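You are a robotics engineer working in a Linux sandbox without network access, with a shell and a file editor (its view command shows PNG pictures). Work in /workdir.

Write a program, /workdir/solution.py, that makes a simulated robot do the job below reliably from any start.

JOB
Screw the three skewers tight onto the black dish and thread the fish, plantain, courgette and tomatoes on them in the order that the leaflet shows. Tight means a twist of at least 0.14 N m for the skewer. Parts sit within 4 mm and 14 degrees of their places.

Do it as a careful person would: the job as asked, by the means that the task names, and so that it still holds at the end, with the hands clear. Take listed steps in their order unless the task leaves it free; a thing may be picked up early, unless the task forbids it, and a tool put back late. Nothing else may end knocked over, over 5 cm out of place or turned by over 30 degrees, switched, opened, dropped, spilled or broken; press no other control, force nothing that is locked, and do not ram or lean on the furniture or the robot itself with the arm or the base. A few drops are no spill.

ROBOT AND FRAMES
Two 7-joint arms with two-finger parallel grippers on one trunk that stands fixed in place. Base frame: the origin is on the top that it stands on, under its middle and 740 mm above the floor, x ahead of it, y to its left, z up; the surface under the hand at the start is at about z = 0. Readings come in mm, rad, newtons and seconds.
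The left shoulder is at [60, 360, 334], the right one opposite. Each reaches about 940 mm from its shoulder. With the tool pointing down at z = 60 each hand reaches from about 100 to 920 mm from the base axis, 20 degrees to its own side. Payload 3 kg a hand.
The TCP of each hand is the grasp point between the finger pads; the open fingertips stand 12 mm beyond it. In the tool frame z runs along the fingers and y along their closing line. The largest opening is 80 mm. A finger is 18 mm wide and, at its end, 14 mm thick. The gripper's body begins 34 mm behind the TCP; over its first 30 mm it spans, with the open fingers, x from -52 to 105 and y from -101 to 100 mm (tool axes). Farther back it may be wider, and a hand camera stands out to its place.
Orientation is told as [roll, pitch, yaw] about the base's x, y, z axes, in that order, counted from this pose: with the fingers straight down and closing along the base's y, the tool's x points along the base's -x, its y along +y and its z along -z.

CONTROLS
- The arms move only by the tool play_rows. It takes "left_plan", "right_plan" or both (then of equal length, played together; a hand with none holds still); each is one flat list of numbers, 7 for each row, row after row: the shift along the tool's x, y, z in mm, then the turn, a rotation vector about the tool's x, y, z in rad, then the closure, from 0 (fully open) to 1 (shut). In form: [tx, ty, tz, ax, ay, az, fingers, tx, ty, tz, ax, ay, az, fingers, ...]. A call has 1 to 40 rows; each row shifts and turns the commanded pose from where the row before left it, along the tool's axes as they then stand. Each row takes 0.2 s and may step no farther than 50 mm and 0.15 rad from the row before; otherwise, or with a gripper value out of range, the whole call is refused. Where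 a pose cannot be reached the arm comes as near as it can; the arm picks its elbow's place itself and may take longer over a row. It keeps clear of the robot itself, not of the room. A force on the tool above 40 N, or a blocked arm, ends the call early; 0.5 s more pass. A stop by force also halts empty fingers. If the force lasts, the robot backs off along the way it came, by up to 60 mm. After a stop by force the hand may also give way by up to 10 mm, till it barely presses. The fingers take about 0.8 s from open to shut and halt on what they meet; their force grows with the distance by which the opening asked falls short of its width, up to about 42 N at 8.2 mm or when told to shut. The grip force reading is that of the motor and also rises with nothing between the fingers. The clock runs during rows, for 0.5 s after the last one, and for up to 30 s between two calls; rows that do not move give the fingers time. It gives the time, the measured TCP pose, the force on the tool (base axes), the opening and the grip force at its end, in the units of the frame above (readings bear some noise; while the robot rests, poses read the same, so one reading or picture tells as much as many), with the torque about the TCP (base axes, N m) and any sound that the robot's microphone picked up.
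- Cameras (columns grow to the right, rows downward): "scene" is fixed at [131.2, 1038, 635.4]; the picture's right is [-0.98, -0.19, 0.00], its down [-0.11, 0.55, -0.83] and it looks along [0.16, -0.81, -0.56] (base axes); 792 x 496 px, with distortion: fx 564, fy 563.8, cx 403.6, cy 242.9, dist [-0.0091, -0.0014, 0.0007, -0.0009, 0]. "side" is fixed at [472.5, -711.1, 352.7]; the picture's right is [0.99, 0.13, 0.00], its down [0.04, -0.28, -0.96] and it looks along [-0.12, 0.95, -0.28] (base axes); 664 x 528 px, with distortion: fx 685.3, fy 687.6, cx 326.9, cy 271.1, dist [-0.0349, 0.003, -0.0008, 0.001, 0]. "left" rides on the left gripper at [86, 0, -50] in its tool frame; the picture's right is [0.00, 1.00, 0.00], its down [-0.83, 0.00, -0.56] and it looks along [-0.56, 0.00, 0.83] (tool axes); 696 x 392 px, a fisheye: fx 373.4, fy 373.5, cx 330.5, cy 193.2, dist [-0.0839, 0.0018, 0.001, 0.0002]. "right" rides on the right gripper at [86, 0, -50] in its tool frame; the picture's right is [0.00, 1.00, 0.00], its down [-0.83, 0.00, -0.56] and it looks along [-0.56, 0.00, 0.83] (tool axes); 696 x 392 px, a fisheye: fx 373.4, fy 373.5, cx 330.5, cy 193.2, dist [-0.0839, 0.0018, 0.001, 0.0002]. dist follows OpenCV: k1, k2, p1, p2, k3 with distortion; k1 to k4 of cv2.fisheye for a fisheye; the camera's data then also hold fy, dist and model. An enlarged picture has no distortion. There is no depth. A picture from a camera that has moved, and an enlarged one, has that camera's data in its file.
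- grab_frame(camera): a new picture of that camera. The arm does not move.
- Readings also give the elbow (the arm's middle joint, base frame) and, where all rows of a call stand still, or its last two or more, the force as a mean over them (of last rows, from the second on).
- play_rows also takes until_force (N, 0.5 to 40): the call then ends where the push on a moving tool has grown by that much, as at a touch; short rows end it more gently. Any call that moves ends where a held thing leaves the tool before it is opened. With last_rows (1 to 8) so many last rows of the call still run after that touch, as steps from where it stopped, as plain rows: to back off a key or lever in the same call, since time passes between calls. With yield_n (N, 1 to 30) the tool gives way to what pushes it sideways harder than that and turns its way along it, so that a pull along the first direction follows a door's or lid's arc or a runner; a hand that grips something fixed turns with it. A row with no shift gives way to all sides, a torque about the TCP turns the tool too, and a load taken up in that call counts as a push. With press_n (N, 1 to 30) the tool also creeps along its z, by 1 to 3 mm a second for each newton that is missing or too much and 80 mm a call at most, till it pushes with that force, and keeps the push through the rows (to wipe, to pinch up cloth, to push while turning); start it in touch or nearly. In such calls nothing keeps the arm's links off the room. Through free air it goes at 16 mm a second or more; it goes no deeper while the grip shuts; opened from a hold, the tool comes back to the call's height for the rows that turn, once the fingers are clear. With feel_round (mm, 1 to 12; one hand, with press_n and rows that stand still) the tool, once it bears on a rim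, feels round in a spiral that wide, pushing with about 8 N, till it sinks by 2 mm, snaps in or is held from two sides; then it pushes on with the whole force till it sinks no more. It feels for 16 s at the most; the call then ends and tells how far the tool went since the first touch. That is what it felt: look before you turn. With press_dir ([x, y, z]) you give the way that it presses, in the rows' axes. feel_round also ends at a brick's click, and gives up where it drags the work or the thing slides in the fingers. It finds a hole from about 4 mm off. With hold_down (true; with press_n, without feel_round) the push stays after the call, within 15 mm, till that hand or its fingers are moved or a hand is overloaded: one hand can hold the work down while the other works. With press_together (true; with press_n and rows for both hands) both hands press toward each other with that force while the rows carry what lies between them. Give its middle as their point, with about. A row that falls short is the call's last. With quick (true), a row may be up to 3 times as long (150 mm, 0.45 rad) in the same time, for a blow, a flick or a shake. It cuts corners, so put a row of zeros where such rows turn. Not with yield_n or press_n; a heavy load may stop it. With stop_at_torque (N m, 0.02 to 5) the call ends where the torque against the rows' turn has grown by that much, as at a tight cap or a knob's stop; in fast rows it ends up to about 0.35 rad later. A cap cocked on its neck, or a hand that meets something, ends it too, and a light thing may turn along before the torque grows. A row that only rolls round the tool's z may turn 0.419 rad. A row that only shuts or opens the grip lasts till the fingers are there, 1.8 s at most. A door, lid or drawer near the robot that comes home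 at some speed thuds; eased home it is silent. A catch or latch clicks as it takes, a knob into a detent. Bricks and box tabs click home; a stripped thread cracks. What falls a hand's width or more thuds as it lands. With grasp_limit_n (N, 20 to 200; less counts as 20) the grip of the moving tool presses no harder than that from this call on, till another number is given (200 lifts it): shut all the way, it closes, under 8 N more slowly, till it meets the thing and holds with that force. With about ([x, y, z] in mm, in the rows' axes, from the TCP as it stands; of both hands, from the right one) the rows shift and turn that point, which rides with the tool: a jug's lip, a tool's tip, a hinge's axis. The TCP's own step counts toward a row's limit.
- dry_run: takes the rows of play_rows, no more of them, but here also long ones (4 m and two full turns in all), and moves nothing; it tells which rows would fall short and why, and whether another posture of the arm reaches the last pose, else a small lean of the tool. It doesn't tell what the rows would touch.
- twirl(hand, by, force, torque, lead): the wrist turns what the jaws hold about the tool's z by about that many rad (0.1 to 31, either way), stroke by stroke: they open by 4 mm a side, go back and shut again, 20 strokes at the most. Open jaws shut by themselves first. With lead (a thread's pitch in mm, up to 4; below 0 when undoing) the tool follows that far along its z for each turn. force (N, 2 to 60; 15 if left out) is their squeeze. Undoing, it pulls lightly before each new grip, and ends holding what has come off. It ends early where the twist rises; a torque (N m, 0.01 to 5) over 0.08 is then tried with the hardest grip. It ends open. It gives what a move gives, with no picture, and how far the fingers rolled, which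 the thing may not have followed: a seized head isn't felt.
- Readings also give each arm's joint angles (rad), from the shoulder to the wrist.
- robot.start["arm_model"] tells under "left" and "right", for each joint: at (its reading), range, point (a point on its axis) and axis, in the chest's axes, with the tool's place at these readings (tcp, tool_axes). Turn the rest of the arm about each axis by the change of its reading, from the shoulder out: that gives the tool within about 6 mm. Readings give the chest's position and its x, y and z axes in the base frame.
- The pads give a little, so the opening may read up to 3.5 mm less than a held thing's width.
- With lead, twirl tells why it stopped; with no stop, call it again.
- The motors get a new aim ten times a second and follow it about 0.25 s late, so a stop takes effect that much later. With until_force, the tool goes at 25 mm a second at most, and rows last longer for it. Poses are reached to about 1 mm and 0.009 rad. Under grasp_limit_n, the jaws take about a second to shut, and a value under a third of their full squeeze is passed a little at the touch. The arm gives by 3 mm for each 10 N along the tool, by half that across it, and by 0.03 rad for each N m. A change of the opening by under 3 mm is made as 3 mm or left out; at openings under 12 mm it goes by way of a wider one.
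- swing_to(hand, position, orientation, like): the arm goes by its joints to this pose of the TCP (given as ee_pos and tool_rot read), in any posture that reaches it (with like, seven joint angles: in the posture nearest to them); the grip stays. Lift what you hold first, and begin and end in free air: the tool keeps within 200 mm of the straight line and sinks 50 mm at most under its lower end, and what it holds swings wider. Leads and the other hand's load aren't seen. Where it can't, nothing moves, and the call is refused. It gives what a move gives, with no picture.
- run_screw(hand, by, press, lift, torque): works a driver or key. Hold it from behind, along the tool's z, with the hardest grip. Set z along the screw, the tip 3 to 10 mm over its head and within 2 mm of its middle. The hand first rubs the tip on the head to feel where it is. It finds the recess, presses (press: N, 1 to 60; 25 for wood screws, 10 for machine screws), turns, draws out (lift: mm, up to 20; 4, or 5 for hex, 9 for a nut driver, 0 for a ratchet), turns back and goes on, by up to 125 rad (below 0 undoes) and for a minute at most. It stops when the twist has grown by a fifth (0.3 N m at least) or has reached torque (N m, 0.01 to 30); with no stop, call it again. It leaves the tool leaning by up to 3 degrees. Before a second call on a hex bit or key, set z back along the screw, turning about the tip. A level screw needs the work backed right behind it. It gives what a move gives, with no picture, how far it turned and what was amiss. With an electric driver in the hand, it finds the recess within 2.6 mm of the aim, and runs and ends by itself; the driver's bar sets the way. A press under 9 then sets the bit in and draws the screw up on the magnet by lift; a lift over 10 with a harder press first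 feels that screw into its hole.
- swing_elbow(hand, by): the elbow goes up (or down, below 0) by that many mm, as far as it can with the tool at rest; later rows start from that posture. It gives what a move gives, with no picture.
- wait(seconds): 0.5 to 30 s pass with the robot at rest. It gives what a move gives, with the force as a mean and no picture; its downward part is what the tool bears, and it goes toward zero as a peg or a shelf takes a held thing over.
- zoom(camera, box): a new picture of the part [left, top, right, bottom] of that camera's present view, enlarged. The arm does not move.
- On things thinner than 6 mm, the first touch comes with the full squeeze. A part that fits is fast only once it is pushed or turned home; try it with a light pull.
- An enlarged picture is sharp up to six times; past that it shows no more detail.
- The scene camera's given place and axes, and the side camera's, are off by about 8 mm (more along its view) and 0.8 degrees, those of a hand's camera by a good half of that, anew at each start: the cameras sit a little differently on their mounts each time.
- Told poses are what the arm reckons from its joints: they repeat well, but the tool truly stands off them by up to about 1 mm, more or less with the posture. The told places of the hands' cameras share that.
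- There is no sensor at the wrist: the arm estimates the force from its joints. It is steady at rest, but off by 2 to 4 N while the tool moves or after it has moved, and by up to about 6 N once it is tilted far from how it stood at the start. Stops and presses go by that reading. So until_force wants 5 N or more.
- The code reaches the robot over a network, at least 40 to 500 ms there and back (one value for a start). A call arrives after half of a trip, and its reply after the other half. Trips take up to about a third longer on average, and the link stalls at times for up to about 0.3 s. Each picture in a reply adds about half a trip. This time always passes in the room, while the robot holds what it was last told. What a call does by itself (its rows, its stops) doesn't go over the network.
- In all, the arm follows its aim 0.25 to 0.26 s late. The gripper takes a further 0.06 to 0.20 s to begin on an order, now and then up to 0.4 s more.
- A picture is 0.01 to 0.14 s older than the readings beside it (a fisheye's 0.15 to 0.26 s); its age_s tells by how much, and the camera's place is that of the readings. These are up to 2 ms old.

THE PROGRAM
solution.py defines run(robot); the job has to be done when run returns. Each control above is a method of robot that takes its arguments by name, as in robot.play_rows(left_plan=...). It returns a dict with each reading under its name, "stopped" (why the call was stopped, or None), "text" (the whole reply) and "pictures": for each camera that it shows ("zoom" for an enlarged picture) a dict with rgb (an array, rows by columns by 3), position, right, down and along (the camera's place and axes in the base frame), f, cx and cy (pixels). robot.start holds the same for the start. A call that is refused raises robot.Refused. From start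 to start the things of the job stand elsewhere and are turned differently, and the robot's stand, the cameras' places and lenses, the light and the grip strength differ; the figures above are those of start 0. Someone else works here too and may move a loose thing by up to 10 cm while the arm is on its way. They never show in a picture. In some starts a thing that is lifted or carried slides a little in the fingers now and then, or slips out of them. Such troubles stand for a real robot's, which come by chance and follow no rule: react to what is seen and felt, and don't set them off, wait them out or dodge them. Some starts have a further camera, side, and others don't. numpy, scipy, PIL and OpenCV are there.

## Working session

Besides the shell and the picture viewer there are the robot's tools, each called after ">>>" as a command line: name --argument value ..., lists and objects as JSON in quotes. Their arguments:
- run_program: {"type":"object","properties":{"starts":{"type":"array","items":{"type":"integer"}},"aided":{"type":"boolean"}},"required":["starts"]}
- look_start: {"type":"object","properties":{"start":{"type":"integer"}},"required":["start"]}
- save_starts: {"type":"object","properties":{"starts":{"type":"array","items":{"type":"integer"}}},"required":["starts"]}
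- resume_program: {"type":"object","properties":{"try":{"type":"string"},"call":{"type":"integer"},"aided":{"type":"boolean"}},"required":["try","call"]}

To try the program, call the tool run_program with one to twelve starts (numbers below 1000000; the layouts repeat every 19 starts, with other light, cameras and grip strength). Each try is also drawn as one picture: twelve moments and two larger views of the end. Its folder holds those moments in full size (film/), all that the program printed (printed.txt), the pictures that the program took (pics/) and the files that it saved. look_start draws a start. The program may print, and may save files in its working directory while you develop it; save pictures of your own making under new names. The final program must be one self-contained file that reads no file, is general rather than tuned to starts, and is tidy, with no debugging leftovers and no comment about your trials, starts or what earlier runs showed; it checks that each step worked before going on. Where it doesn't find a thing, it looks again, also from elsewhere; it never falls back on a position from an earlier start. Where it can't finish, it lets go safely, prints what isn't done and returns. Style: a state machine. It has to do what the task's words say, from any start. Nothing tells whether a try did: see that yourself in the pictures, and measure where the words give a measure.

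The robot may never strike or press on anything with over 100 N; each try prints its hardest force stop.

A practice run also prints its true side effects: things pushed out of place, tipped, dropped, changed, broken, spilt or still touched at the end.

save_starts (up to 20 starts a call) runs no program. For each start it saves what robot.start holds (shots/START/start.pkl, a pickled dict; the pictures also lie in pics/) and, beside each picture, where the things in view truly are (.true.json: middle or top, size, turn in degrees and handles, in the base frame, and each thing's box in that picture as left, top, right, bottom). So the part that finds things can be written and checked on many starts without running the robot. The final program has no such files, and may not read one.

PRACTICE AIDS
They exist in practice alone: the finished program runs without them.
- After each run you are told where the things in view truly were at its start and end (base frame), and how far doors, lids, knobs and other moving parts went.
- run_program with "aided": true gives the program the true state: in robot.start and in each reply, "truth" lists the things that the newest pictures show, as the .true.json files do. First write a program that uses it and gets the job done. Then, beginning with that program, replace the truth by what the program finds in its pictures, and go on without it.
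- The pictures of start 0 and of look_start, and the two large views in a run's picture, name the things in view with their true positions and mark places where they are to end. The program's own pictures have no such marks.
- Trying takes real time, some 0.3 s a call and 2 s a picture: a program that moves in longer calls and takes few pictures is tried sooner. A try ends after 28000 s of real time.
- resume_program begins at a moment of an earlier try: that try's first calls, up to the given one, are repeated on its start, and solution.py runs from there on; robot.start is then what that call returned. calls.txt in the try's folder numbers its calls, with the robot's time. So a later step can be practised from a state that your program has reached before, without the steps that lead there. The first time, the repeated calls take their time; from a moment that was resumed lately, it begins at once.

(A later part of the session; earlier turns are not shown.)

```bash
cd /workdir && cat src/00_head.txt src/a_base.py src/c_colour.py src/c_view.py
```

```text
"""Screws three skewers onto the black dish and threads the food on them as the leaflet shows.

Lengths are in mm, angles in rad, places in the robot's base frame. Things are found by their
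colours in the hand cameras' pictures, and measured by fitting their shapes to their outlines.
"""
import copy
import itertools
import re

import cv2
import numpy as np
from scipy import ndimage
from scipy.spatial import distance
from scipy.spatial.transform import Rotation

UP = np.array([0.0, 0.0, 1.0])
AROUND = np.linspace(0, 2 * np.pi, 40, endpoint=False)
TOOL_DOWN = np.diag([-1.0, 1.0, -1.0])
ELBOW_UP = (0, 1, 3, 4, 5, 6)  # the joints that move; the third stays at 0
DRAWN_IN = (-0.87, 0, 2.56, 0, 1.45)  # joints 2 to 6 with the hand high and near the shoulder


def turn(axis, angle):
    """Rotation matrix about a unit axis, or about 'x', 'y' or 'z'."""
    x, y, z = np.eye(3)["xyz".index(axis)] if isinstance(axis, str) else axis
    k = np.array([[0, -z, y], [z, 0, -x], [-y, x, 0]])
    return np.eye(3) + np.sin(angle) * k + (1 - np.cos(angle)) * k @ k


def rotvec(R):
    return cv2.Rodrigues(np.ascontiguousarray(R))[0].ravel()


def from_rotvec(v):
    return cv2.Rodrigues(np.array(v, float))[0]


def unit(v):
    return np.asarray(v, float) / np.linalg.norm(v)


def hand_axes(yaw, lean=0.0, roll=0.0):
    """Tool axes with the fingers down; a lean above 0 raises the camera's side."""
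    return turn("z", yaw) @ turn("x", roll) @ turn("y", lean) @ TOOL_DOWN


class Kinematics:
    """One arm's joints, from the model that the robot tells."""

    def __init__(self, model, chest):
        self.at = np.array(model["at"])
        self.low, self.high = np.array(model["range"]).T
        self.points = np.array(model["point"]) + chest
        self.axes = np.array([unit(a) for a in model["axis"]])
        self.tcp = np.array(model["tcp"]) + chest
        self.tool = Rotation.from_matrix(np.array(model["tool_axes"]).T).as_matrix()
        self.shoulder = self.points[0]

    def forward(self, q):
        """The tool's place and axes, and each joint's point and axis."""
        R, t = np.eye(3), np.zeros(3)
        points, axes = np.empty((7, 3)), np.empty((7, 3))
        for i in range(7):
            points[i], axes[i] = R @ self.points[i] + t, R @ self.axes[i]
            R = R @ from_rotvec(self.axes[i] * (q[i] - self.at[i]))
            t = points[i] - R @ self.points[i]
        return R @ self.tcp + t, R @ self.tool, points, axes

    def solve(self, p, R, seed, free=range(7), margin=0.06):
        """Joint angles near the seed that reach the pose, or None."""
        q, free = np.array(seed, float), list(free)
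        for _ in range(30):
            here, axes_now, points, axes = self.forward(q)
            error = np.r_[(p - here) / 300, rotvec(R @ axes_now.T)]
            if np.abs(error).max() < 2e-3:
                return q
            J = np.c_[np.cross(axes, here - points) / 300, axes].T[:, free]
            step = J.T @ np.linalg.solve(J @ J.T + 1e-3 * np.eye(6), error)
            q[free] += step * min(1, 0.5 / np.abs(step).max())
            q = np.clip(q, self.low + margin, self.high - margin)
        return None

    def posture(self, p, R):
        """The elbow-up joint angles for a pose, or None."""
        wrist = p - 210 * R[:, 2] - self.shoulder
        if not 170 < np.linalg.norm(wrist) < 790:
            return None
        seed = np.array([np.arctan2(wrist[1], wrist[0]) * self.axes[0, 2], 0.2, 0, 2.0, 0, 1.0, 0])
        left_over = rotvec(self.forward(seed)[1].T @ R)
        seed[6] = left_over[2] * np.sign(self.axes[6] @ self.tool[:, 2])
        middle = (self.low[6] + self.high[6]) / 2
        seed[6] = (seed[6] - middle + np.pi) % (2 * np.pi) - np.pi + middle
        return self.solve(p, R, seed, free=ELBOW_UP, margin=0.12)
from a_base import *


def solid(mask, slit):
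    """A mask without its holes, and without slits as narrow as given."""
    closed = cv2.morphologyEx(mask.astype(np.uint8), cv2.MORPH_CLOSE, np.ones((int(slit) // 2 * 2 + 1,) * 2))
    return ndimage.binary_fill_holes(closed)


def table_colour(rgb):
    """The mean colour of the green table in a wide picture."""
    r, g, b = pixels = rgb[::3, ::3].reshape(-1, 3).T.astype(float)
    return np.median(pixels[:, (g > 1.08 * r) & (g > 1.03 * b) & (g > 50)], axis=1)


def materials(rgb, table):
    """A mask for each material, and each pixel's lack of green, from colours balanced so that the table is grey."""
    colour = cv2.GaussianBlur(rgb.astype(np.float32), (0, 0), 0.8) / np.float32(table) + 0.02
    light = colour.sum(axis=2)
    red, blue = (colour[..., 0] - colour[..., 1]) / light, colour[..., 2] / light
    light = light / np.percentile(light[::4, ::4], 75)
    lit, glaring = light > 0.12, rgb[..., :2].min(axis=2) > 235
    orange = lit & (red > 0.09) & (red < 0.33) & (blue < 0.26) & (blue < 0.37 - 0.6 * red)
    olive = lit & (blue < 0.22) & (blue < 0.31 - 0.87 * red)
    pale = (red > 0.03) & (red < 0.09) & (blue > 0.21) & (blue < 0.305 + 0.03 * glaring) & (light > 0.6)
    pink = lit & (red > 0.04) & (red < 0.3) & (blue > 0.281 - 0.2 * red) & (blue < 0.4)
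    neutral = (red > 0.03) & (red < 0.14) & (abs(blue - 0.335) < 0.065)
    tomato = lit & (red > 0.3) & (blue > 0.26 - 0.45 * red)
    grey = neutral & (red < 0.11) & (blue > 0.275 + 0.3 * red) & (light > 0.5)
    return {
        "table": lit & (abs(red) < 0.03) & (abs(blue - 0.325) < 0.035),
        "blue": lit & (blue > 0.42),
        "black": neutral & (light < 0.5) | (light < 0.18),
        "grey": grey & (red > 0.04),
        "metal": neutral & (light > 0.3),
        "orange": orange & ~olive,
        "slice": orange & ~olive,
        "pale": pale,
        "flesh": pink & (red > 0.075),
        "pink": pink & (red > 0.1) & (light > 0.45) & ~solid(tomato, 15),
        "tomato": tomato,
        "plantain": orange | lit & (red > 0) & (red < 0.33) & (blue < 0.26),
        "courgette": pale | lit & (red < 0.1) & (blue < 0.285 - 0.2 * red),
        "fish": pink,
        "skewer": grey,
    }, red + blue
from c_colour import *


class View:
    """A hand camera's picture, placed by the measured error of its mount."""

    def __init__(self, picture, tool, mount, table):
        self.rgb = picture["rgb"]
        self.masks, self.ungreen = materials(self.rgb, table)
        self.told_eye = np.array(picture["position"], float)
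        self.told_axes = np.column_stack([picture[k] for k in ("right", "down", "along")])
        self.focal = np.array([picture["f"], picture.get("fy", picture["f"])])
        self.middle = np.array([picture["cx"], picture["cy"]])
        self.fisheye = np.array(picture["dist"]) if picture.get("model") == "fisheye" else None
        self.open = np.ones(self.rgb.shape[:2], bool)
        self.tool, self.wide = tool, None
        self.place(mount)

    def place(self, mount):
        self.eye = self.told_eye + self.tool @ mount[:3]
        self.axes = from_rotvec(self.tool @ mount[3:]) @ self.told_axes

    def pixels(self, points):
        local = (np.reshape(points, (-1, 3)) - self.eye) @ self.axes
        if self.fisheye is None:
            return local[:, :2] / np.maximum(local[:, 2:], 1) * self.focal + self.middle
        off = np.linalg.norm(local[:, :2], axis=1, keepdims=True) + 1e-9
        angle = np.minimum(np.arctan2(off, local[:, 2:]), 1.45)
        bent = angle * np.polyval(np.r_[self.fisheye[::-1], 1], angle**2)
        return local[:, :2] / off * bent * self.focal + self.middle

    def local_rays(self, pixels):
        flat = (np.reshape(pixels, (-1, 2)) - self.middle) / self.focal
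        if self.fisheye is not None:
            flat = cv2.fisheye.undistortPoints(flat[None], np.eye(3), self.fisheye)[0]
        rays = np.c_[flat, np.ones(len(flat))]
        return rays / np.linalg.norm(rays, axis=1, keepdims=True)

    def scale(self, point):
        """Pixels for each mm at a point."""
        return self.focal[0] / np.linalg.norm(point - self.eye)

    def circle(self, point, radius):
        """The mask of a ball round a point."""
        ahead = unit(point - self.eye)
        side = unit(np.cross(ahead, self.axes[:, 1]))
        rim = point + radius * (np.outer(np.cos(AROUND), side) + np.outer(np.sin(AROUND), np.cross(ahead, side)))
        return self.cover(rim)

    def cover(self, points):
        """The mask of the convex hull of some points."""
        mask = np.zeros(self.rgb.shape[:2], np.uint8)
        return cv2.fillConvexPoly(mask, cv2.convexHull(np.int32(self.pixels(points).round())), 1) > 0

    def without(self, bodies):
        """This view with what some bodies, each given as balls, hide left out."""
        view = copy.copy(self)
        for balls in bodies:
            points = balls[:, None, :3] + balls[:, 3, None, None] * np.r_[np.eye(3), -np.eye(3)]
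            view.open = view.open & ~ndimage.binary_dilation(self.cover(points), iterations=8)
        return view

    def sample(self, mask, points):
        """The mask's values where the points show; False for those out of the picture or seen too flatly."""
        points = np.reshape(points, (-1, 3))
        u, v = self.pixels(points).round().astype(int).T
        offsets = points - self.eye
        steep = offsets[:, 2] < -0.55 * np.linalg.norm(offsets, axis=1)
        shown = steep & (u >= 0) & (v >= 0) & (u < mask.shape[1]) & (v < mask.shape[0])
        return shown & mask[v * shown, u * shown]

    def at_height(self, pixels, z):
        rays = self.local_rays(pixels) @ self.axes.T
        return self.eye + rays * (z - self.eye[2]) / np.minimum(rays[:, 2:], -0.05)


class Outline:
    """The rim of a patch in a view, to be compared with a convex body."""

    def __init__(self, view, patch, trusted, most=140):
        rows, cols = np.nonzero((patch[:, 1:] != patch[:, :-1]) & trusted[:, 1:])
        across = np.c_[cols + 0.5, rows]
        rows, cols = np.nonzero((patch[1:] != patch[:-1]) & trusted[1:])
        pixels = np.r_[across, np.c_[cols, rows + 0.5]]
        self.pixels = pixels[np.random.default_rng(0).permutation(len(pixels))[:most]]
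        self.view = view
        if not len(pixels):
            return
        rays = view.local_rays(self.pixels)
        ahead = unit(rays.mean(axis=0))
        side = unit(np.cross([0, 1, 0], ahead))
        self.facing = np.column_stack([side, np.cross(ahead, side), ahead])
        rays = rays @ self.facing
        self.flat = rays[:, :2] / rays[:, 2:]

    def misfit(self, vertices):
        """How many mm each point of the rim lies outside the body's silhouette."""
        local = (vertices - self.view.eye) @ (self.view.axes @ self.facing)
        flat = local[:, :2] / local[:, 2:]
        hull = flat[cv2.convexHull(np.float32(flat * 1000), returnPoints=False)[:, 0]]
        edges = np.roll(hull, -1, axis=0) - hull
        normals = edges[:, ::-1] * [1, -1] / (np.linalg.norm(edges, axis=1, keepdims=True) + 1e-12)
        return (self.flat @ normals.T - (hull * normals).sum(axis=1)).max(axis=1) * local[:, 2].mean()
```

```bash
cd /workdir && cat build.py; cat src/d_things.py src/e_arm.py
```

```text
import sys,re,glob
out=[open('/workdir/src/00_head.txt').read()]
for f in sorted(glob.glob('/workdir/src/[a-h]_*.py')):
    out.append(re.sub(r'^from [a-h]_\w+ import \*\n','',open(f).read(),flags=re.M).strip('\n'))
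s=out[0]+'\n'+out[1]
for part in out[2:]: s+=('\n\n\n')+part
s+='\n'
if 'dev' in sys.argv: s+='\n\n'+open('/workdir/src/dev.py').read().replace('RESUME=None','RESUME=%r'%(sys.argv[2] if len(sys.argv)>2 else None))
open('/workdir/solution.py','w').write(s); print(len(s.split('\n')),'lines')
from c_view import *


def ring(radius, z):
    return np.column_stack([radius * np.cos(AROUND), radius * np.sin(AROUND), np.full(len(AROUND), z)])


def barrel(*levels):
    """A body that is the same upside down, from (radius, z) of its upper half."""
    return np.vstack([ring(radius, side * z) for radius, z in levels for side in (1, -1)])


class Kind:
    """A sort of food. Its hole runs along its own z; skin or a corner marks its own -y."""

    def __init__(self, name, height, body, seed, face=None, corners=0):
        self.name, self.height, self.body = name, height, body
        self.seed, self.face, self.corners = seed, face, corners
        self.reach = np.linalg.norm(body, axis=1).max()


SQUARE = 18.35 - 1.73 * np.cos(4 * AROUND) + 0.2 * np.cos(8 * AROUND)
PENTAGON = 19.6 + 0.65 * np.cos(5 * (AROUND + np.pi / 2))
BALL = [(15.9 * np.cos(a), 17.0 * np.sin(a)) for a in np.linspace(0.07, 0.965, 7)]
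FISH = Kind("fish", 25, barrel((SQUARE, 11), (SQUARE - 0.8, 12.5)), "pink", corners=4)
PLANTAIN = Kind("plantain", 21, barrel((PENTAGON, 9.5), (PENTAGON - 1, 10.5)), "slice", PENTAGON - 1.2, 5)
COURGETTE = Kind("courgette", 17, barrel((20.9, 7.5), (20, 8.5)), "pale", 19.8)
TOMATO = Kind("tomato", 28, barrel(*BALL), "tomato")
SKEWER = Kind("skewer", 0, ring(12, -1), "grey")  # seen by the top of its nut
KINDS = (FISH, PLANTAIN, COURGETTE, TOMATO)
NUT_HEIGHT = 18.5
TEETH = 18  # round a nut
SOFT = (FISH, TOMATO)  # the jaws' least firm grip, of 20 N, would dent these
DIMMEST = {FISH: 0.3, SKEWER: 0.6}  # of its brightest part: these two have nearly the black dish's hue


def fit(misfit, start, spread, widths=(4, 3, 2, 1.5, 1, 0.7, 0.7, 0.7)):
    """The numbers, within about their spread of the start, that leave the least misfit."""
    start, spread = np.array(start, float), np.array(spread, float)
    x = start.copy()
    for width in widths:
        errors = misfit(x)
        J = np.column_stack([misfit(x + step) - errors for step in np.diag(spread * 0.02)]) / 0.02
        weighted = J.T / (1 + (errors / width) ** 2) / width**2
        pull = weighted @ errors + (x - start) / spread
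        x -= spread * np.linalg.solve(weighted @ J + np.eye(len(x)), pull)
    return x


def agreement(errors):
    """From 0 to 1: the share of the errors that are well under a millimetre."""
    return np.mean(1 / (1 + (errors / 0.8) ** 2))


def disc(size):
    size = int(size) // 2 * 2 + 1
    return cv2.getStructuringElement(cv2.MORPH_ELLIPSE, (size, size))


def patches(mask, thinnest):
    """The labels, areas and middles of a mask's patches, without what is thinner than given."""
    mask = cv2.morphologyEx(mask.astype(np.uint8), cv2.MORPH_OPEN, disc(max(thinnest, 3)))
    _, labels, stats, middles = cv2.connectedComponentsWithStats(mask)
    return labels, stats[1:, cv2.CC_STAT_AREA], middles[1:]


def seeds(view, kind):
    """The mask that gives away a kind in a wide view. Grey that borders on flesh is a fish's skin, not a nut."""
    mask = view.masks[kind.seed] & view.open
    if kind not in (FISH, SKEWER):
        return mask
    flesh, wood = (patches(view.masks[name], size)[0] > 0 for name, size in (("pink", 3), ("orange", 11)))
    flesh = ndimage.binary_dilation(flesh, iterations=2) & ~cv2.dilate(np.uint8(wood), disc(25)).astype(bool)
    labels, areas, _ = patches(view.masks["grey"] & view.open, 3)
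    rims = ndimage.grey_dilation(labels, 3) * (labels == 0)
    bordering = 1 + np.flatnonzero(ndimage.mean(flesh, rims, 1 + np.arange(len(areas))) > 0.2)
    skin = ndimage.binary_dilation(np.isin(labels, bordering))
    return mask | skin if kind is FISH else mask & ~skin


def lumps(patch, scale, kind):
    """The middles of the things of this kind that a patch can be, where up to three may touch."""
    thinnest = {SKEWER: 8, TOMATO: 5}.get(kind, 12)
    labels, areas, _ = patches(patch if kind is SKEWER else ndimage.binary_fill_holes(patch), thinnest * scale)
    for label, area in enumerate(areas / scale**2, 1):
        pixels = np.float32(np.argwhere(labels == label)[:, ::-1])
        for count in (n for n in (1, 2, 3) if (190 if n == 1 else 1.3 * kind.reach**2) < area / n < 5 * kind.reach**2):
            rounds = cv2.TERM_CRITERIA_MAX_ITER, 20, 0
            _, nearest, middles = cv2.kmeans(pixels, count, None, rounds, 3, cv2.KMEANS_PP_CENTERS)
            if np.linalg.norm(pixels - middles[nearest[:, 0]], axis=1).max() < (kind.reach + 7) * scale:
                yield from middles
                break


class Glimpse:
    """What one view shows of a piece: its outline, its cut face and its hole."""

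    def __init__(self, view, kind, near, within=9):
        self.view, self.kind, self.sight = view, kind, unit(near - view.eye)
        scale = view.scale(near)
        inside = view.circle(near, kind.reach + within) & view.open
        trusted = cv2.erode(inside.astype(np.uint8), disc(5)) > 0
        if kind in DIMMEST and inside.any():
            light = view.rgb[..., 0] * (view.masks[kind.name] & inside)
            inside &= light > DIMMEST[kind] * np.percentile(light[inside], 95)
        seed = patches(view.masks[kind.seed] & inside, 2.5 * scale)[0] > 0
        labels = patches(view.masks[kind.name] & inside, 1.5 * scale)[0]
        patch = solid(np.isin(labels, labels[seed & (labels > 0)]), 7 * scale)
        self.outline = Outline(view, patch, trusted)
        self.found = patch.sum() > (120 if kind is SKEWER else 250) * scale**2 and len(self.outline.pixels) > 40
        self.face = self.hole = None
        if not self.found:
            return
        if kind in (FISH, TOMATO):
            self.hole = self.find_hole(patch, scale)
        elif kind.face is not None and seed.sum() > 300 * scale**2:
            self.face = Outline(view, solid(seed, 7 * scale), trusted)

    def find_hole(self, patch, scale):
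        red = cv2.GaussianBlur(self.view.rgb[..., 0].astype(np.float32), (0, 0), 0.6 * scale)
        lid = cv2.morphologyEx(red * patch, cv2.MORPH_CLOSE, np.ones((int(11 * scale) // 2 * 2 + 1,) * 2))
        depth = (1 - red / (lid + 1)) * cv2.erode(patch.astype(np.uint8), disc(3 * scale))
        if depth.max() < 0.4:
            return None
        labels = ndimage.label(depth > 0.7 * depth.max())[0]
        pixel = ndimage.center_of_mass(labels == labels.flat[depth.argmax()])[::-1]
        return self.view.axes @ self.view.local_rays(pixel)[0]

    def misfit(self, centre, axes):
        kind, sight = self.kind, self.view.eye - centre
        errors = [self.outline.misfit(kind.body @ axes.T + centre)]
        side = 1 if sight @ axes[:, 2] > 0 else -1
        if self.face:
            errors.append(self.face.misfit(ring(kind.face, side * kind.height / 2) @ axes.T + centre))
        if self.hole is not None:
            mouth = side * (kind.height / 2 - 3) * axes[:, 2]
            errors.append(np.repeat(np.cross(mouth - sight, self.hole) * 0.4, 12))
        return np.concatenate(errors)


def crossing(lines):
    """The point nearest to some lines, each given by a point and a direction."""
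    across = [np.eye(3) - np.outer(way, way) for _, way in lines]
    return np.linalg.solve(sum(across), sum(a @ point for a, (point, _) in zip(across, lines)))


def adjusted(glimpses, centre, axes, shifts, turns=()):
    """The pose that fits best, and how well, given the ways in which it may be shifted and turned and how far."""
    if not all(glimpse.found for glimpse in glimpses):
        return centre, axes, 0.0
    ways = np.array([np.r_[shift, 0, 0, 0] for shift in shifts] + [np.r_[0, 0, 0, way] for way in turns])

    def pose(x):
        change = x @ ways
        return centre + change[:3], from_rotvec(change[3:]) @ axes

    def misfit(x):
        return np.concatenate([glimpse.misfit(*pose(x)) for glimpse in glimpses])

    x = fit(misfit, np.zeros(len(ways)), np.ones(len(ways)))
    return *pose(x), agreement(misfit(x))


def fit_piece(glimpses):
    """A piece's centre and axes from two or more glimpses, and how well they agree."""
    kind = glimpses[0].kind
    middle = crossing([(g.view.eye, g.view.axes @ g.outline.facing[:, 2]) for g in glimpses])
    spins = np.arange(4) * np.pi / 2 / kind.corners if kind.corners else [0]
    tilts = [(0, 0)] + [(tilt, way) for tilt in (0.45, 1.0, np.pi / 2) for way in AROUND[::4]]
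    trials = [turn("z", way) @ turn("y", tilt) @ turn("z", spin) for tilt, way in tilts for spin in spins]
    trials.sort(key=lambda axes: sum(np.log1p((g.misfit(middle, axes) / 2) ** 2).sum() for g in glimpses))
    fits = [adjusted(glimpses, middle, axes, 5 * np.eye(3), 0.3 * np.eye(3)) for axes in trials[:4]]
    centre, axes, quality = max(fits, key=lambda found: found[2])
    return centre, axes if axes[2, 2] > 0 else axes @ turn("y", np.pi), quality


def rod_showing(view, nuts, ways):
    """For each guess of a nut's middle and its rod's way: how much of the rod shows as a thin grey stripe."""
    points = nuts[:, None] + ways[:, None] * np.linspace(24, 128, 14)[:, None]
    aside = np.cross(ways, nuts - view.eye)
    aside = 5.5 * aside[:, None] / np.linalg.norm(aside, axis=1)[:, None, None]
    colours = np.log(cv2.GaussianBlur(view.rgb.astype(np.float32), (0, 0), 1) + 10) * view.open[..., None]
    left, middle, right = (
        cv2.remap(colours, np.float32(view.pixels(points + side * aside)).reshape(len(nuts), -1, 2), None, 1)
        for side in (-1, 0, 1)
    )
    stripe = np.clip(((middle - left) * (middle - right)).sum(axis=2), 0, None) ** 0.5
    metal = view.sample(view.masks["metal"], points).reshape(stripe.shape)
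    return (np.tanh(stripe / 0.3) * (0.3 + 0.7 * metal)).mean(axis=1)


def fit_lying(views, nut):
    """The pose of a skewer that lies with its nut near a point, and how well its rod shows there."""
    random = np.random.default_rng(0)
    guesses = random.normal([*nut, 0, -0.05], [2, 2, 2, 9, 0.15], (12000, 5))
    for _ in range(7):
        yaw, pitch = guesses[:, 3:].T
        ways = np.column_stack([np.cos(yaw) * np.cos(pitch), np.sin(yaw) * np.cos(pitch), np.sin(pitch)])
        showing = np.array([rod_showing(view, guesses[:, :3], ways) for view in views])
        best = np.argsort(((guesses[:, :3] - nut) ** 2).sum(axis=1) / 800 - showing.mean(axis=0))[:20]
        found, quality = guesses[best[0]], showing[:, best[0]].min()
        guesses = np.repeat(guesses[best], 60, axis=0) + random.normal(0, [0.6, 0.6, 0.6, 0.006, 0.012], (1200, 5))
    axes = turn("z", found[3]) @ turn("y", np.pi / 2 - found[4])
    return found[:3] + NUT_HEIGHT / 2 * axes[:, 2], axes, quality


def fit_skewer(glimpses):
    """The pose of a skewer that stands or lies, and how well the glimpses agree."""
    nut = crossing([(g.view.eye, g.sight) for g in glimpses])
    standing = adjusted(glimpses, nut, np.eye(3), 5 * np.eye(3))
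    views = [g.view.wide for g in glimpses]
    if standing[2] > 0.55 or rod_showing(views[-1], nut[None], UP[None]) > 0.6:
        return standing
    return fit_lying(views, nut - 6 * UP)  # what shows of a lying nut is its lit upper side


def skin_sides(views, centre, axes):
    """A fish chunk's axes, turned in each way that may bring its skin to its own -y."""
    side = np.array([(x, -16.8, z) for x in np.linspace(-9, 9, 7) for z in np.linspace(-7, 7, 5)])
    unseen = []
    for turned in (axes @ turn("z", angle) for angle in AROUND[::10]):
        facing = [-turned[:, 1] @ unit(view.eye - centre + 17 * turned[:, 1]) for view in views]
        view = views[np.argmax(facing)]
        if max(facing) < 0.2:
            unseen.append(turned)
        elif view.sample(view.masks["flesh"], centre + side @ turned.T).mean() < 0.4:
            return [turned]
    return unseen or [axes]


def askew(view, kind, centre, axes):
    """By how much a piece with corners is turned from these axes, going by the straight edges of its upper face."""
    half = 180 // kind.corners
    side = kind.body[:, 1].max() + np.arange(-5, 2.6, 0.5)[:, None] + 1j * np.linspace(-8, 8, 17)
    flat = np.exp(1j * np.radians(np.arange(360) + 90 - half))[:, None, None] * side
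    points = centre + np.stack([flat.real, flat.imag, np.full(flat.shape, kind.height / 2)], axis=-1) @ axes.T
    colours = np.log(cv2.GaussianBlur(view.rgb.astype(np.float32), (0, 0), 0.4 * view.scale(centre)) + 15)
    samples = cv2.remap(colours, np.float32(view.pixels(points)).reshape(360, -1, 2), None, cv2.INTER_LINEAR)
    steps = np.linalg.norm(np.diff(samples.reshape(*flat.shape, 3), axis=1), axis=3)
    edges = np.sqrt(steps).mean(axis=2).max(axis=1)
    return np.radians(edges.reshape(kind.corners, -1).sum(axis=0).argmax() - half)


def knurl(view, near):
    """The phases of a nut's teeth, in each sixth of some circles round its rim."""
    centre = adjusted([Glimpse(view, SKEWER, near)], near, np.eye(3), 2 * np.eye(3)[:2])[0]
    angles = np.linspace(0, 2 * np.pi, 10 * TEETH, endpoint=False)
    rim = np.column_stack([np.cos(angles), np.sin(angles), 0 * angles])
    u, v = view.pixels([centre - UP + radius * rim for radius in np.linspace(11, 12.6, 9)]).T
    light = ndimage.map_coordinates(view.rgb[..., 1].astype(float), [v, u], order=1).reshape(9, -1)
    return np.angle((light * np.exp(1j * TEETH * angles)).reshape(9, 6, -1).sum(axis=2))
from d_things import *

CAMERA = np.array([86.0, 0.0, -50.0])
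CAMERA_SIGHT = unit([-0.56, 0.0, 0.83])
HAND_BOXES = [
    [(-21, -102, -46), (21, 102, -34)],  # palm
    [(-32, -103, -105), (32, 103, -44)],  # body
    [(-53, -45, -95), (-28, 45, -48)],  # box behind the body
    [(69, -14, -73), (106, 14, -34)],  # camera
    [(25, -6, -98), (75, 6, -60)],  # camera stalk
    [(-52, -52, -275), (52, 52, -105)],  # wrist
]
CORNERS = np.array(list(itertools.product((0, 1), repeat=3)))
PARKING_PLACES = ((190, 830, 400.0), (150, 740, 430.0), (260, 740, 430.0))


class Trouble(Exception):
    """A step did not go as it should."""


def finger_boxes(opening):
    """The low and high corners of the fingers' parts, in the tool's frame."""
    inner = opening / 2
    one = np.array([[(-9.5, inner, -12), (9.5, inner + 14.5, 12)], [(-11, inner, -34), (11, inner + 27, -8)]])
    return np.r_[one, np.sort(one * [1, -1, 1], axis=1)]


def hand_boxes(opening):
    return np.r_[finger_boxes(opening), HAND_BOXES]


def corners(boxes):
    return boxes[:, :1] + CORNERS * (boxes[:, 1:] - boxes[:, :1])


class Arm:
    """One arm with its gripper and camera."""

    def __init__(self, robot, side):
        self.robot, self.side = robot, side
        self.outward = 1 if side == "left" else -1
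        self.joints = Kinematics(robot.start["arm_model"][side], np.array(robot.start["chest position"]))
        self.parking = [(np.multiply(p, [1, self.outward, 1]), hand_axes(self.outward * 1.3, 0.2)) for p in PARKING_PLACES]
        self.bounds = None
        self.reading = robot.start
        self.aim = self.pose()
        self.closure = 0.0
        self.settled = False
        self.parked = False
        self.mount = np.zeros(6)
        self.swell = 0.0
        self.table = None

    def read(self, name):
        return np.array(self.reading[f"{self.side}_{name}"], float)

    def pose(self):
        return self.read("ee_pos"), Rotation.from_euler("xyz", self.read("tool_rot")).as_matrix() @ TOOL_DOWN

    def call(self, control, **arguments):
        """Runs a control of the robot, and tells why it was stopped, if it was."""
        self.reading = getattr(self.robot, control)(**arguments)
        self.settled = control == "wait"
        if self.reading["stopped"] or control == "twirl" or "press_n" in arguments:
            self.aim = self.pose()
        return self.reading["stopped"]

    def plan(self, rows):
        return {f"{self.side}_plan": [float(x) for row in rows for x in (*row, self.closure)]}

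    def rows_to(self, p, R, step):
        start, axes = self.aim
        turning = rotvec(axes.T @ R)
        count = min(40, int(max(np.linalg.norm(p - start), np.linalg.norm(turning) * 250) / step) + 1)
        stages = [axes @ from_rotvec(turning * i / count) for i in range(count)]
        return [np.r_[(p - start) @ stage, turning] / count for stage in stages]

    def can_pass(self, places):
        """Whether the robot reckons that the hand, turned as it is, gets to these places in turn."""
        p, R = self.aim
        rows = [np.r_[step @ R, 0, 0, 0] for step in np.diff([p, *places], axis=0)]
        return "every row is in reach" in self.robot.dry_run(**self.plan(rows))["text"]

    def feel(self, p, R, step=3, **options):
        """Goes straight toward a pose, and tells why it stopped short, if it did."""
        plan = self.plan(self.rows_to(p, R, step))
        self.aim = np.array(p, float), R
        return self.call("play_rows", **plan, **options)

    def move(self, p, R, step=35):
        stopped = self.feel(p, R, step)
        if stopped or np.linalg.norm(self.pose()[0] - p) > 6:
            self.aim = self.pose()
            raise Trouble(stopped or "the arm fell short of its aim")

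    def nudge(self, shift):
        """Shifts the hand from where it truly stands."""
        self.aim = self.pose()[0], self.aim[1]
        self.move(self.aim[0] + shift, self.aim[1], 10)

    def rise(self, height, step=35):
        p, R = self.aim
        if p[2] < height - 1:
            self.move(np.r_[p[:2], height], R, step)

    def swing(self, p, R, posture):
        """Goes by the joints to a pose; False where the robot knows no way there."""
        orientation = Rotation.from_matrix(R @ TOOL_DOWN).as_euler("xyz")
        try:
            stopped = self.call(
                "swing_to", hand=self.side, position=p.tolist(), orientation=orientation.tolist(), like=posture.tolist()
            )
        except self.robot.Refused:
            return False
        self.parked = False
        if stopped:
            raise Trouble(stopped)
        self.aim = p, R
        return True

    def open(self, opening):
        if abs(self.closure - (1 - opening / 80)) > 0.01:
            self.closure = 1 - opening / 80
            self.call("play_rows", **self.plan(np.zeros((1, 6))))

    def shut(self, force):
        """Grips, and gives the opening that is left."""
        self.closure = 1.0
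        self.call("play_rows", **self.plan(np.zeros((3, 6))), grasp_limit_n=force)
        return float(self.read("opening"))

    def ease_shut(self, widest, narrowest):
        """Closes a little farther each time, till the fingers just press; a large step would squeeze with 20 N."""
        opening = widest
        for _ in range(32):
            self.closure = 1 - opening / 80
            rows = [0, 0, 0, 0, 0, 0, self.closure - 0.06, 0, 0, 0, 0, 0, 0, self.closure]
            self.call("play_rows", **{f"{self.side}_plan": rows}, grasp_limit_n=200)
            force = self.read("gripper_force")
            if 1.2 < force < 9 or opening < narrowest:
                return
            opening += 0.5 if force > 9 else -0.35
        self.open(widest + 5)

    def grip(self, held):
        """Shuts the fingers on a thing, no harder than its kind bears."""
        if held.kind in SOFT:
            self.ease_shut(held.breadth() + 1.4, min(held.breadth(), np.ptp(held.kind.body[:, 1])) - 1.5)
        else:
            self.shut(200 if held.kind is SKEWER else 20)

    def twirl(self, angle):
        """Spins what the fingers hold; gives how far they rolled, and why they stopped, if they did."""
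        stopped = self.call("twirl", hand=self.side, by=angle, force=30, torque=0.2, lead=1.0)
        self.closure = 1 - float(self.read("opening")) / 80
        return float(re.search(r"fingers rolled: (-?[\d.]+)", self.reading["text"])[1]), stopped

    def picture(self):
        if not self.settled:
            self.call("wait", seconds=0.5)
        picture = self.robot.grab_frame(camera=self.side)["pictures"][self.side]
        if self.table is None:
            self.table = table_colour(picture["rgb"])
        return self.view(picture)

    def enlarged(self, wide, point, radius):
        """A close view round a point that the present wide view shows."""
        height, width = wide.rgb.shape[:2]
        middle = np.clip(wide.pixels(point)[0], 12, [width - 12, height - 12])
        half = max(radius * wide.scale(point), 20)
        extent = np.minimum(half, np.minimum(middle, [width, height] - middle))
        box = [int(x) for x in (*(middle - extent), *(middle + extent))]
        close = self.view(self.robot.zoom(camera=self.side, box=box)["pictures"]["zoom"])
        close.wide = wide
        return close

    def view(self, picture):
        p, R = self.pose()
        view = View(picture, R, self.mount, self.table)
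        padded = finger_boxes(self.read("opening")) + [[-3], [3]]
        view.open = ~np.any([view.cover(p + box @ R.T) for box in corners(padded)], axis=0)
        return view
```

```bash
cd /workdir && cat src/f_scene.py
```

```text
from e_arm import *

WALL = 750.0
BOARD_TOP = 12.0
PEG_TOP = 23.0
STUD_SPACING = 73.5
DISH_FLOOR = 6.0
NUT_TOP = 36.5
ROD_LENGTH = 126.5
TIP = NUT_TOP + ROD_LENGTH
GRIP_HEIGHT = ROD_LENGTH - 24
CELL = 4
FLOOR = np.moveaxis(np.mgrid[20:740:CELL, -860:860:CELL], 0, -1).astype(float)


def rounded_box(length, width, radius, z):
    ways = np.linspace(0, 2 * np.pi, 28, endpoint=False) + np.pi / 28
    ways = np.column_stack([np.cos(ways), np.sin(ways)])
    flat = np.sign(ways) * (np.array([length, width]) / 2 - radius) + radius * ways / np.cos(np.pi / 28)
    return np.c_[flat, np.full(28, z)]


def along(outline, spacing):
    """Points all along a closed outline."""
    sides = zip(outline, np.roll(outline, -1, axis=0))
    return np.vstack([np.linspace(a, b, int(np.linalg.norm(b - a) / spacing) + 1, endpoint=False) for a, b in sides])


def balls(points, radius):
    points = np.reshape(points, (-1, 3))
    return np.c_[points, np.full(len(points), radius)]


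def column(x, y, top, radius):
    return balls([(x, y, z) for z in np.arange(0, top, radius / 2)], radius)


ROBOT_COLUMNS = np.r_[
    column(60, 360, 420, 66),
    column(60, -360, 420, 66),
    balls([(60, side * 360, z) for side in (1, -1) for z in (0, 260, 334)], 76),
    column(0, 0, 100, 52),  # the stand between the arms, its plate and its pole
    balls([(x, y, 103) for x in (30, 57) for y in (-16, 16)], 24),
    column(-25, 0, 800, 45),
]


class Thing:
    """A piece of food or a skewer. Its axes are None till it has been seen from near."""

    def __init__(self, kind, centre, axes=None):
        self.kind, self.centre, self.axes = kind, np.array(centre, float), axes
        self.failures = 0
        self.missed = []  # the closing lines of the grasps that failed

    def breadth(self):
        """A held thing's width between the fingers."""
        return 5 if self.kind is SKEWER else np.ptp(self.kind.body @ self.axes[1])

    def opening(self):
        return self.breadth() + 15

    def depth(self):
        """How far its lowest part lies under its centre."""
        nut = np.r_[ring(12.5, 0), ring(12.5, -NUT_HEIGHT)]
        return -((nut if self.kind is SKEWER else self.kind.body) @ self.axes[2]).min()

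    def lies(self):
        return self.axes[2, 2] < 0.7

    def balls(self):
        axes = np.eye(3) if self.axes is None else self.axes
        if self.kind is SKEWER:
            rod = np.outer(np.linspace(0, ROD_LENGTH - 2.5, 32), axes[:, 2])
            nut = np.r_[ring(8, -4), ring(8, 4 - NUT_HEIGHT)][::4] @ axes.T
            return np.r_[balls(self.centre + rod, 2.5), balls(self.centre + nut, 5)]
        if self.axes is None:
            return balls(self.centre, self.kind.reach + 3)
        return np.r_[balls(self.centre + self.kind.body @ axes.T, 1), balls(self.centre, self.kind.height / 2)]


class Slab:
    """A flat thing of a known shape on the table: its middle and the way of its long side."""

    def __init__(self, x, y, yaw):
        self.numbers = np.array([x, y, yaw])
        self.axes = turn("z", yaw)

    def place(self, points):
        return np.array(points, float) @ self.axes.T + [*self.numbers[:2], 0]

    def covers(self, point):
        return (abs((point - self.place(0 * UP)) @ self.axes)[:2] < np.divide(self.size, 2)).all()

    def outline(self, view, within):
        """The rim of the patch of its colour, as far as that lies near where its rim should."""
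        grown, shrunk = (along(rounded_box(*np.add(self.size, 2 * d), 30, 12), 20) for d in (within, -within))
        band = view.cover(self.place(grown)) & ~view.cover(self.place(shrunk))
        labels, areas, _ = patches(view.masks[self.colour], 3)
        patch = np.isin(labels, 1 + np.flatnonzero(areas > 1000 * view.scale(self.place(0 * UP)) ** 2))
        return Outline(view, ndimage.binary_fill_holes(patch), band & view.open, 240)

    def misfit(self, outline, swell):
        """The swell is how many pixels the patch looks larger all round than it is."""
        errors = np.min([outline.misfit(self.place(body)) for body in self.bodies], axis=0)
        return errors - swell / outline.view.scale(self.place(0 * UP))

    def refitted(self, views, swell, within):
        """The thing as the views show it, and how well they agree on it."""
        outlines = [o for o in (self.outline(view, within) for view in views) if len(o.pixels) > 100]
        if not outlines:
            return self, 0.0

        def misfit(numbers):
            return np.concatenate([type(self)(*numbers).misfit(outline, swell) for outline in outlines])

        numbers = fit(misfit, self.numbers, [8, 8, 0.08])
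        return type(self)(*numbers), agreement(misfit(numbers))


class Dish(Slab):
    """The black dish, whose own x points to its tab."""

    colour, size = "black", (235, 120)
    bodies = (
        np.r_[rounded_box(235, 120, 30, 17), rounded_box(229, 117, 27, 0)],
        np.r_[rounded_box(40, 49, 2, 16), rounded_box(40, 49, 2, 12)] + [121.5, 0, 0],
    )

    def stud(self, index, z):
        return self.place([(index - 1) * STUD_SPACING, 0, z])

    def balls(self):
        rim = np.r_[along(rounded_box(230, 115, 28, 15), 4), along(self.bodies[1][:28], 4) - [0, 0, 2]]
        bottom = [(x, y, DISH_FLOOR - 4) for x in range(-104, 105, 8) for y in range(-48, 49, 8)]
        return np.r_[balls(self.place(rim), 2.5), balls(self.place(bottom), 4)]


class WoodenBoard(Slab):
    colour, size = "orange", (238, 208)
    bodies = (np.r_[rounded_box(*size, 1, BOARD_TOP), rounded_box(*size, 1, 0)],)

    def balls(self):
        top = [(x, y, BOARD_TOP - 2) for x in range(-114, 115, 6) for y in range(-99, 100, 6)]
        return balls(self.place(np.r_[along(rounded_box(235, 205, 1, BOARD_TOP - 2), 3), top]), 1.5)


class BlueBoard(WoodenBoard):
    colour = "blue"


class Post:
    """One of the dish's studs with what stands on it."""

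    def __init__(self, index, recipe):
        self.index, self.recipe = index, recipe
        self.has_skewer = self.screwed = self.tight = False
        self.threaded = self.failures = 0
        self.askew = 0.0  # how far the piece that was threaded last has turned in its fall
        self.crooked = []

    def level(self, count):
        """The height of the top of so many pieces."""
        return NUT_TOP + sum(kind.height for kind in self.recipe[:count])

    def heights(self, kind):
        """The heights at which it has something of this kind's colour."""
        if kind is SKEWER:
            return [25, NUT_TOP] if self.has_skewer else [25]
        tops = [self.level(n + 1) for n in range(self.threaded) if self.recipe[n] is kind]
        return [top - down for top in tops for down in (0, kind.height)]

    def balls(self, dish):
        parts = [balls(dish.stud(self.index, 0) + ring(9, 13)[::4], 5), balls(dish.stud(self.index, 25), 4)]
        if self.has_skewer:
            parts.append(Thing(SKEWER, dish.stud(self.index, NUT_TOP + 4 * (not self.screwed))).balls())
        for n, kind in enumerate(self.recipe[: self.threaded]):
            parts.append(Thing(kind, dish.stud(self.index, self.level(n) + kind.height / 2), dish.axes).balls())
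        return np.vstack(parts)


def votes(views, names, z):
    """For each cell of the table, how many views show one of these materials at this height over it."""
    cells = np.c_[FLOOR.reshape(-1, 2), np.full(FLOOR.size // 2, z)]
    total = sum(view.sample(np.any([view.masks[n] for n in names], axis=0) & view.open, cells) * 1 for view in views)
    return total.reshape(FLOOR.shape[:2])


def largest(cells, thinnest):
    labels, areas, _ = patches(cells, thinnest / CELL)
    return labels == 1 + areas.argmax() if len(areas) else labels > 0


def rectangle(cells):
    """The middle of the smallest rectangle round some cells, and the way of its long side."""
    middle, (length, width), degrees = cv2.minAreaRect(np.float32(FLOOR[cells]))
    return *middle, np.radians(degrees + 90 * (width > length))


class Scene:
    """What is known of the table and the things on it."""

    def __init__(self, recipes):
        self.posts = [Post(index, recipe) for index, recipe in enumerate(recipes)]
        self.dish = None
        self.boards, self.pegs, self.loose, self.unconfirmed = [], [], [], []
        self.furniture = ROBOT_COLUMNS
        self.table = self.bare = np.zeros(FLOOR.shape[:2], bool)

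    def map_table(self, views):
        """Finds the bare table, the boards and the leaflet."""
        self.bare = patches(votes(views, ["table"], 0) > 0, 5)[0] > 0
        self.table = self.hull(largest(self.bare, 20), box=True)
        boards = [self.showing(views, board.colour, BOARD_TOP) for board in (WoodenBoard, BlueBoard)]
        if not all(cells.any() for cells in boards):
            raise Trouble("a board is not to be seen")
        self.boards = [
            board(*rectangle(cells)).refitted(views, 0, 14)[0] for board, cells in zip((WoodenBoard, BlueBoard), boards)
        ]
        covered = self.table & ~np.any([self.bare, self.showing(views, "black", 15), *map(self.hull, boards)], axis=0)
        covered = ndimage.binary_opening(covered & (FLOOR[..., 0] > 400), np.ones((15, 15)))
        covered = self.hull(largest(covered, 20))
        ramp = np.minimum(np.cumsum(covered, axis=0) * CELL * 2 - CELL, 280)
        leaflet = balls(np.c_[FLOOR[covered], ramp[covered]], 1.5)
        self.furniture = np.vstack([ROBOT_COLUMNS, leaflet, *(board.balls() for board in self.boards)])
        self.table = ndimage.binary_erosion(self.table & ~covered, iterations=4, border_value=1)

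    def showing(self, views, name, z):
        """The largest stretch of the table where most views show this material at this height."""
        others = [other for other in ("table", "black", "grey", "blue") if other != name]
        cells = ndimage.binary_fill_holes(votes(views, [name], z) > votes(views, others, z))
        return largest(cells & self.table, 50)

    @staticmethod
    def hull(cells, box=False):
        """The cells within the convex hull of some cells, or within the smallest rectangle round them."""
        points = np.int32(np.argwhere(cells)[:, ::-1])
        filled = np.zeros(cells.shape, np.uint8)
        if len(points):
            outline = cv2.boxPoints(cv2.minAreaRect(points)).round() if box else cv2.convexHull(points)
            cv2.fillConvexPoly(filled, np.int32(outline), 1)
        return filled > 0

    @staticmethod
    def within(cells, point):
        i, j = np.round((point[:2] - FLOOR[0, 0]) / CELL).astype(int)
        return 0 <= i < cells.shape[0] and 0 <= j < cells.shape[1] and cells[i, j]

    def find_dish(self, views, swell=0.0):
        """The dish as the views show it anywhere on the table, or None."""
        cells = self.showing(views, "black", 15)
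        if cells.sum() * CELL**2 < 15000:
            return None
        *middle, yaw = rectangle(cells)
        guesses = [Dish(*(middle - 9 * turn("z", a)[:2, 0]), a) for a in (yaw, yaw + np.pi)]
        if self.dish:
            guesses = [max(guesses, key=lambda guess: guess.axes[:, 0] @ self.dish.axes[:, 0])]
        return max((guess.refitted(views, swell, 28) for guess in guesses), key=lambda found: found[1])[0]

    def sightings(self, view, kind):
        """Where a wide view shows patches of the colour and size of a loose thing of this kind."""
        taken = [self.dish.stud(post.index, z) for post in self.posts for z in post.heights(kind)]
        if kind is PLANTAIN:
            view = self.without_wood(view)
        labels, _, middles = patches(seeds(view, kind), 3)
        places = []
        for label, (box, middle) in enumerate(zip(ndimage.find_objects(labels), middles), 1):
            roughly = view.at_height(middle, 25)[0]
            for pixel in lumps(np.pad(labels[box] == label, 1), view.scale(roughly), kind):
                place = view.at_height(pixel + [box[1].start - 1, box[0].start - 1], self.ground(roughly) + 18)[0]
                sight = unit(place - view.eye)
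                on_post = any(np.linalg.norm(np.cross(point - view.eye, sight)) < kind.reach for point in taken)
                on_robot = (np.linalg.norm(ROBOT_COLUMNS[:, :3] - place, axis=1) < ROBOT_COLUMNS[:, 3]).any()
                whole = view.sample(view.open, place + ring(16, 0)).all()
                if whole and self.within(self.table, place) and not (on_post or on_robot):
                    places.append(place)
        return places

    def find_things(self, views):
        """Lists the loose things anew: of each kind as many as are still wanted, the most often seen."""
        earlier, self.loose, ranked = self.loose, [], []
        for kind in (SKEWER, *KINDS):
            seen = [(place, view.eye) for view in views for place in self.sightings(view, kind)]
            seen.sort(key=lambda pair: unit(pair[0] - pair[1])[2])
            groups = []
            for place, eye in seen:
                group = next((g for g in groups if np.linalg.norm(g[0] - place) < 25), None)
                groups.append([place]) if group is None else group.append(place)
            doubts = np.reshape([thing.centre for thing in self.unconfirmed if thing.kind is kind], (-1, 3))
            for group in groups:
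                doubted = (np.linalg.norm(doubts - group[0], axis=1) < 25).sum()
                ranked.append((len(group) / 3**doubted, Thing(kind, group[0])))
        for _, thing in sorted(ranked, key=lambda pair: -pair[0]):
            lacking = sum(other.kind is thing.kind for other in self.loose) < self.wanted(thing.kind)
            if lacking and all(np.linalg.norm(other.centre - thing.centre) > 20 for other in self.loose):
                self.loose.append(thing)
        for thing, old in itertools.product(self.loose, earlier):
            if thing.kind is old.kind and np.linalg.norm((thing.centre - old.centre)[:2]) < 15:
                thing.failures = old.failures

    def wanted(self, kind):
        if kind is SKEWER:
            return sum(not post.has_skewer for post in self.posts)
        return sum(post.recipe[post.threaded :].count(kind) for post in self.posts)

    def follow(self, view, in_hand=None):
        """Notes where a wide view shows that things have been moved; gives where it shows each."""
        shown = {}
        for kind in (SKEWER, *KINDS):
            things = [thing for thing in self.loose if thing.kind is kind and thing is not in_hand]
            places = self.sightings(view, kind) if things else []
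            pairs = sorted(
                (np.linalg.norm(np.cross(thing.centre - place, unit(place - view.eye))), i, j)
                for (i, thing), (j, place) in itertools.product(enumerate(things), enumerate(places))
            )
            taken = []
            for apart, i, j in pairs:
                thing = things[i]
                if thing in shown or j in taken or apart > 140:
                    continue
                if apart > 17:
                    if not view.sample(view.open, thing.centre)[0]:
                        continue
                    thing.centre, thing.axes = places[j], None
                shown[thing] = places[j]
                taken.append(j)
        return shown

    def put_on(self, post, thing):
        self.loose.remove(thing)
        post.threaded += thing.kind is not SKEWER
        post.has_skewer = True

    def neighbours(self, body):
        """The loose things that may be in a hand's way to a body of balls, the nearest first."""
        apart = {thing: distance.cdist(body[:, :3], thing.balls()[:, :3]).min() for thing in self.loose}
        return sorted((thing for thing in apart if 0 < apart[thing] < 110), key=apart.get)

    def ground(self, point):
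        """The height of what a thing stands on at a point."""
        return DISH_FLOOR if self.dish.covers(point) else BOARD_TOP * any(board.covers(point) for board in self.boards)

    def resting_pose(self, glimpses):
        """A loose thing's pose, and how well it fits; one that stands nearly level on the ground is put so."""
        kind = glimpses[0].kind
        centre, axes, quality = fit_skewer(glimpses) if kind is SKEWER else fit_piece(glimpses)
        up = axes[:, np.abs(axes[2]).argmax() if kind is FISH else 2]
        if abs(up[2]) < np.cos(np.radians(9)):
            return centre, axes, quality
        level = from_rotvec(np.cross(up, UP) * np.sign(up[2])) @ axes
        height = self.ground(centre) + Thing(kind, centre, level).depth()
        if abs(centre[2] - height) < 5:
            centre[2] = height
        return adjusted(glimpses, centre, level, 3 * np.eye(3)[:2], [0.1 * UP] * (kind.corners > 0))[:2] + (quality,)

    def without_wood(self, view):
        """The view with the wooden board, a shade less green and too large, taken out of the plantain's masks."""
        top = self.boards[0].balls()[:, :3]
        board = ndimage.binary_dilation(view.cover(top), iterations=8)
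        shades = view.ungreen[board & view.masks["orange"]]
        if not len(shades):
            return view
        labels, areas, _ = patches(board & (view.ungreen > np.percentile(shades, 70) - 0.018), 3)
        large = 1 + np.flatnonzero(areas > 1500 * view.scale(top.mean(axis=0)) ** 2)
        wood = np.isin(labels, np.r_[large, labels[[1, -2]].ravel(), labels[:, [1, -2]].ravel()]) & (labels > 0)
        view = copy.copy(view)
        view.masks = {**view.masks, **{name: view.masks[name] & ~wood for name in ("plantain", "slice")}}
        return view

    def glimpse(self, view, thing, near, within):
        """A glimpse of a thing near a point, kept apart from the pieces beside it."""
        beside = [other for other in self.loose if other is not thing and other.kind is not SKEWER]
        view = view.without([other.balls() for other in beside if 20 < np.linalg.norm(other.centre - near) < 55])
        if self.dish.covers(near):
            view.masks = {**view.masks, "fish": view.masks["flesh"]}  # the dish has the hue of a fish's skin
        return Glimpse(self.without_wood(view) if thing.kind is PLANTAIN else view, thing.kind, near, within)

    def obstacles(self, *without):
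        """Everything that a hand must keep off, as balls."""
        parts = [self.furniture, *self.pegs] + [thing.balls() for thing in self.loose if thing not in without]
        if self.dish:
            parts += [self.dish.balls()] + [post.balls(self.dish) for post in self.posts if post not in without]
        return np.vstack(parts)
```

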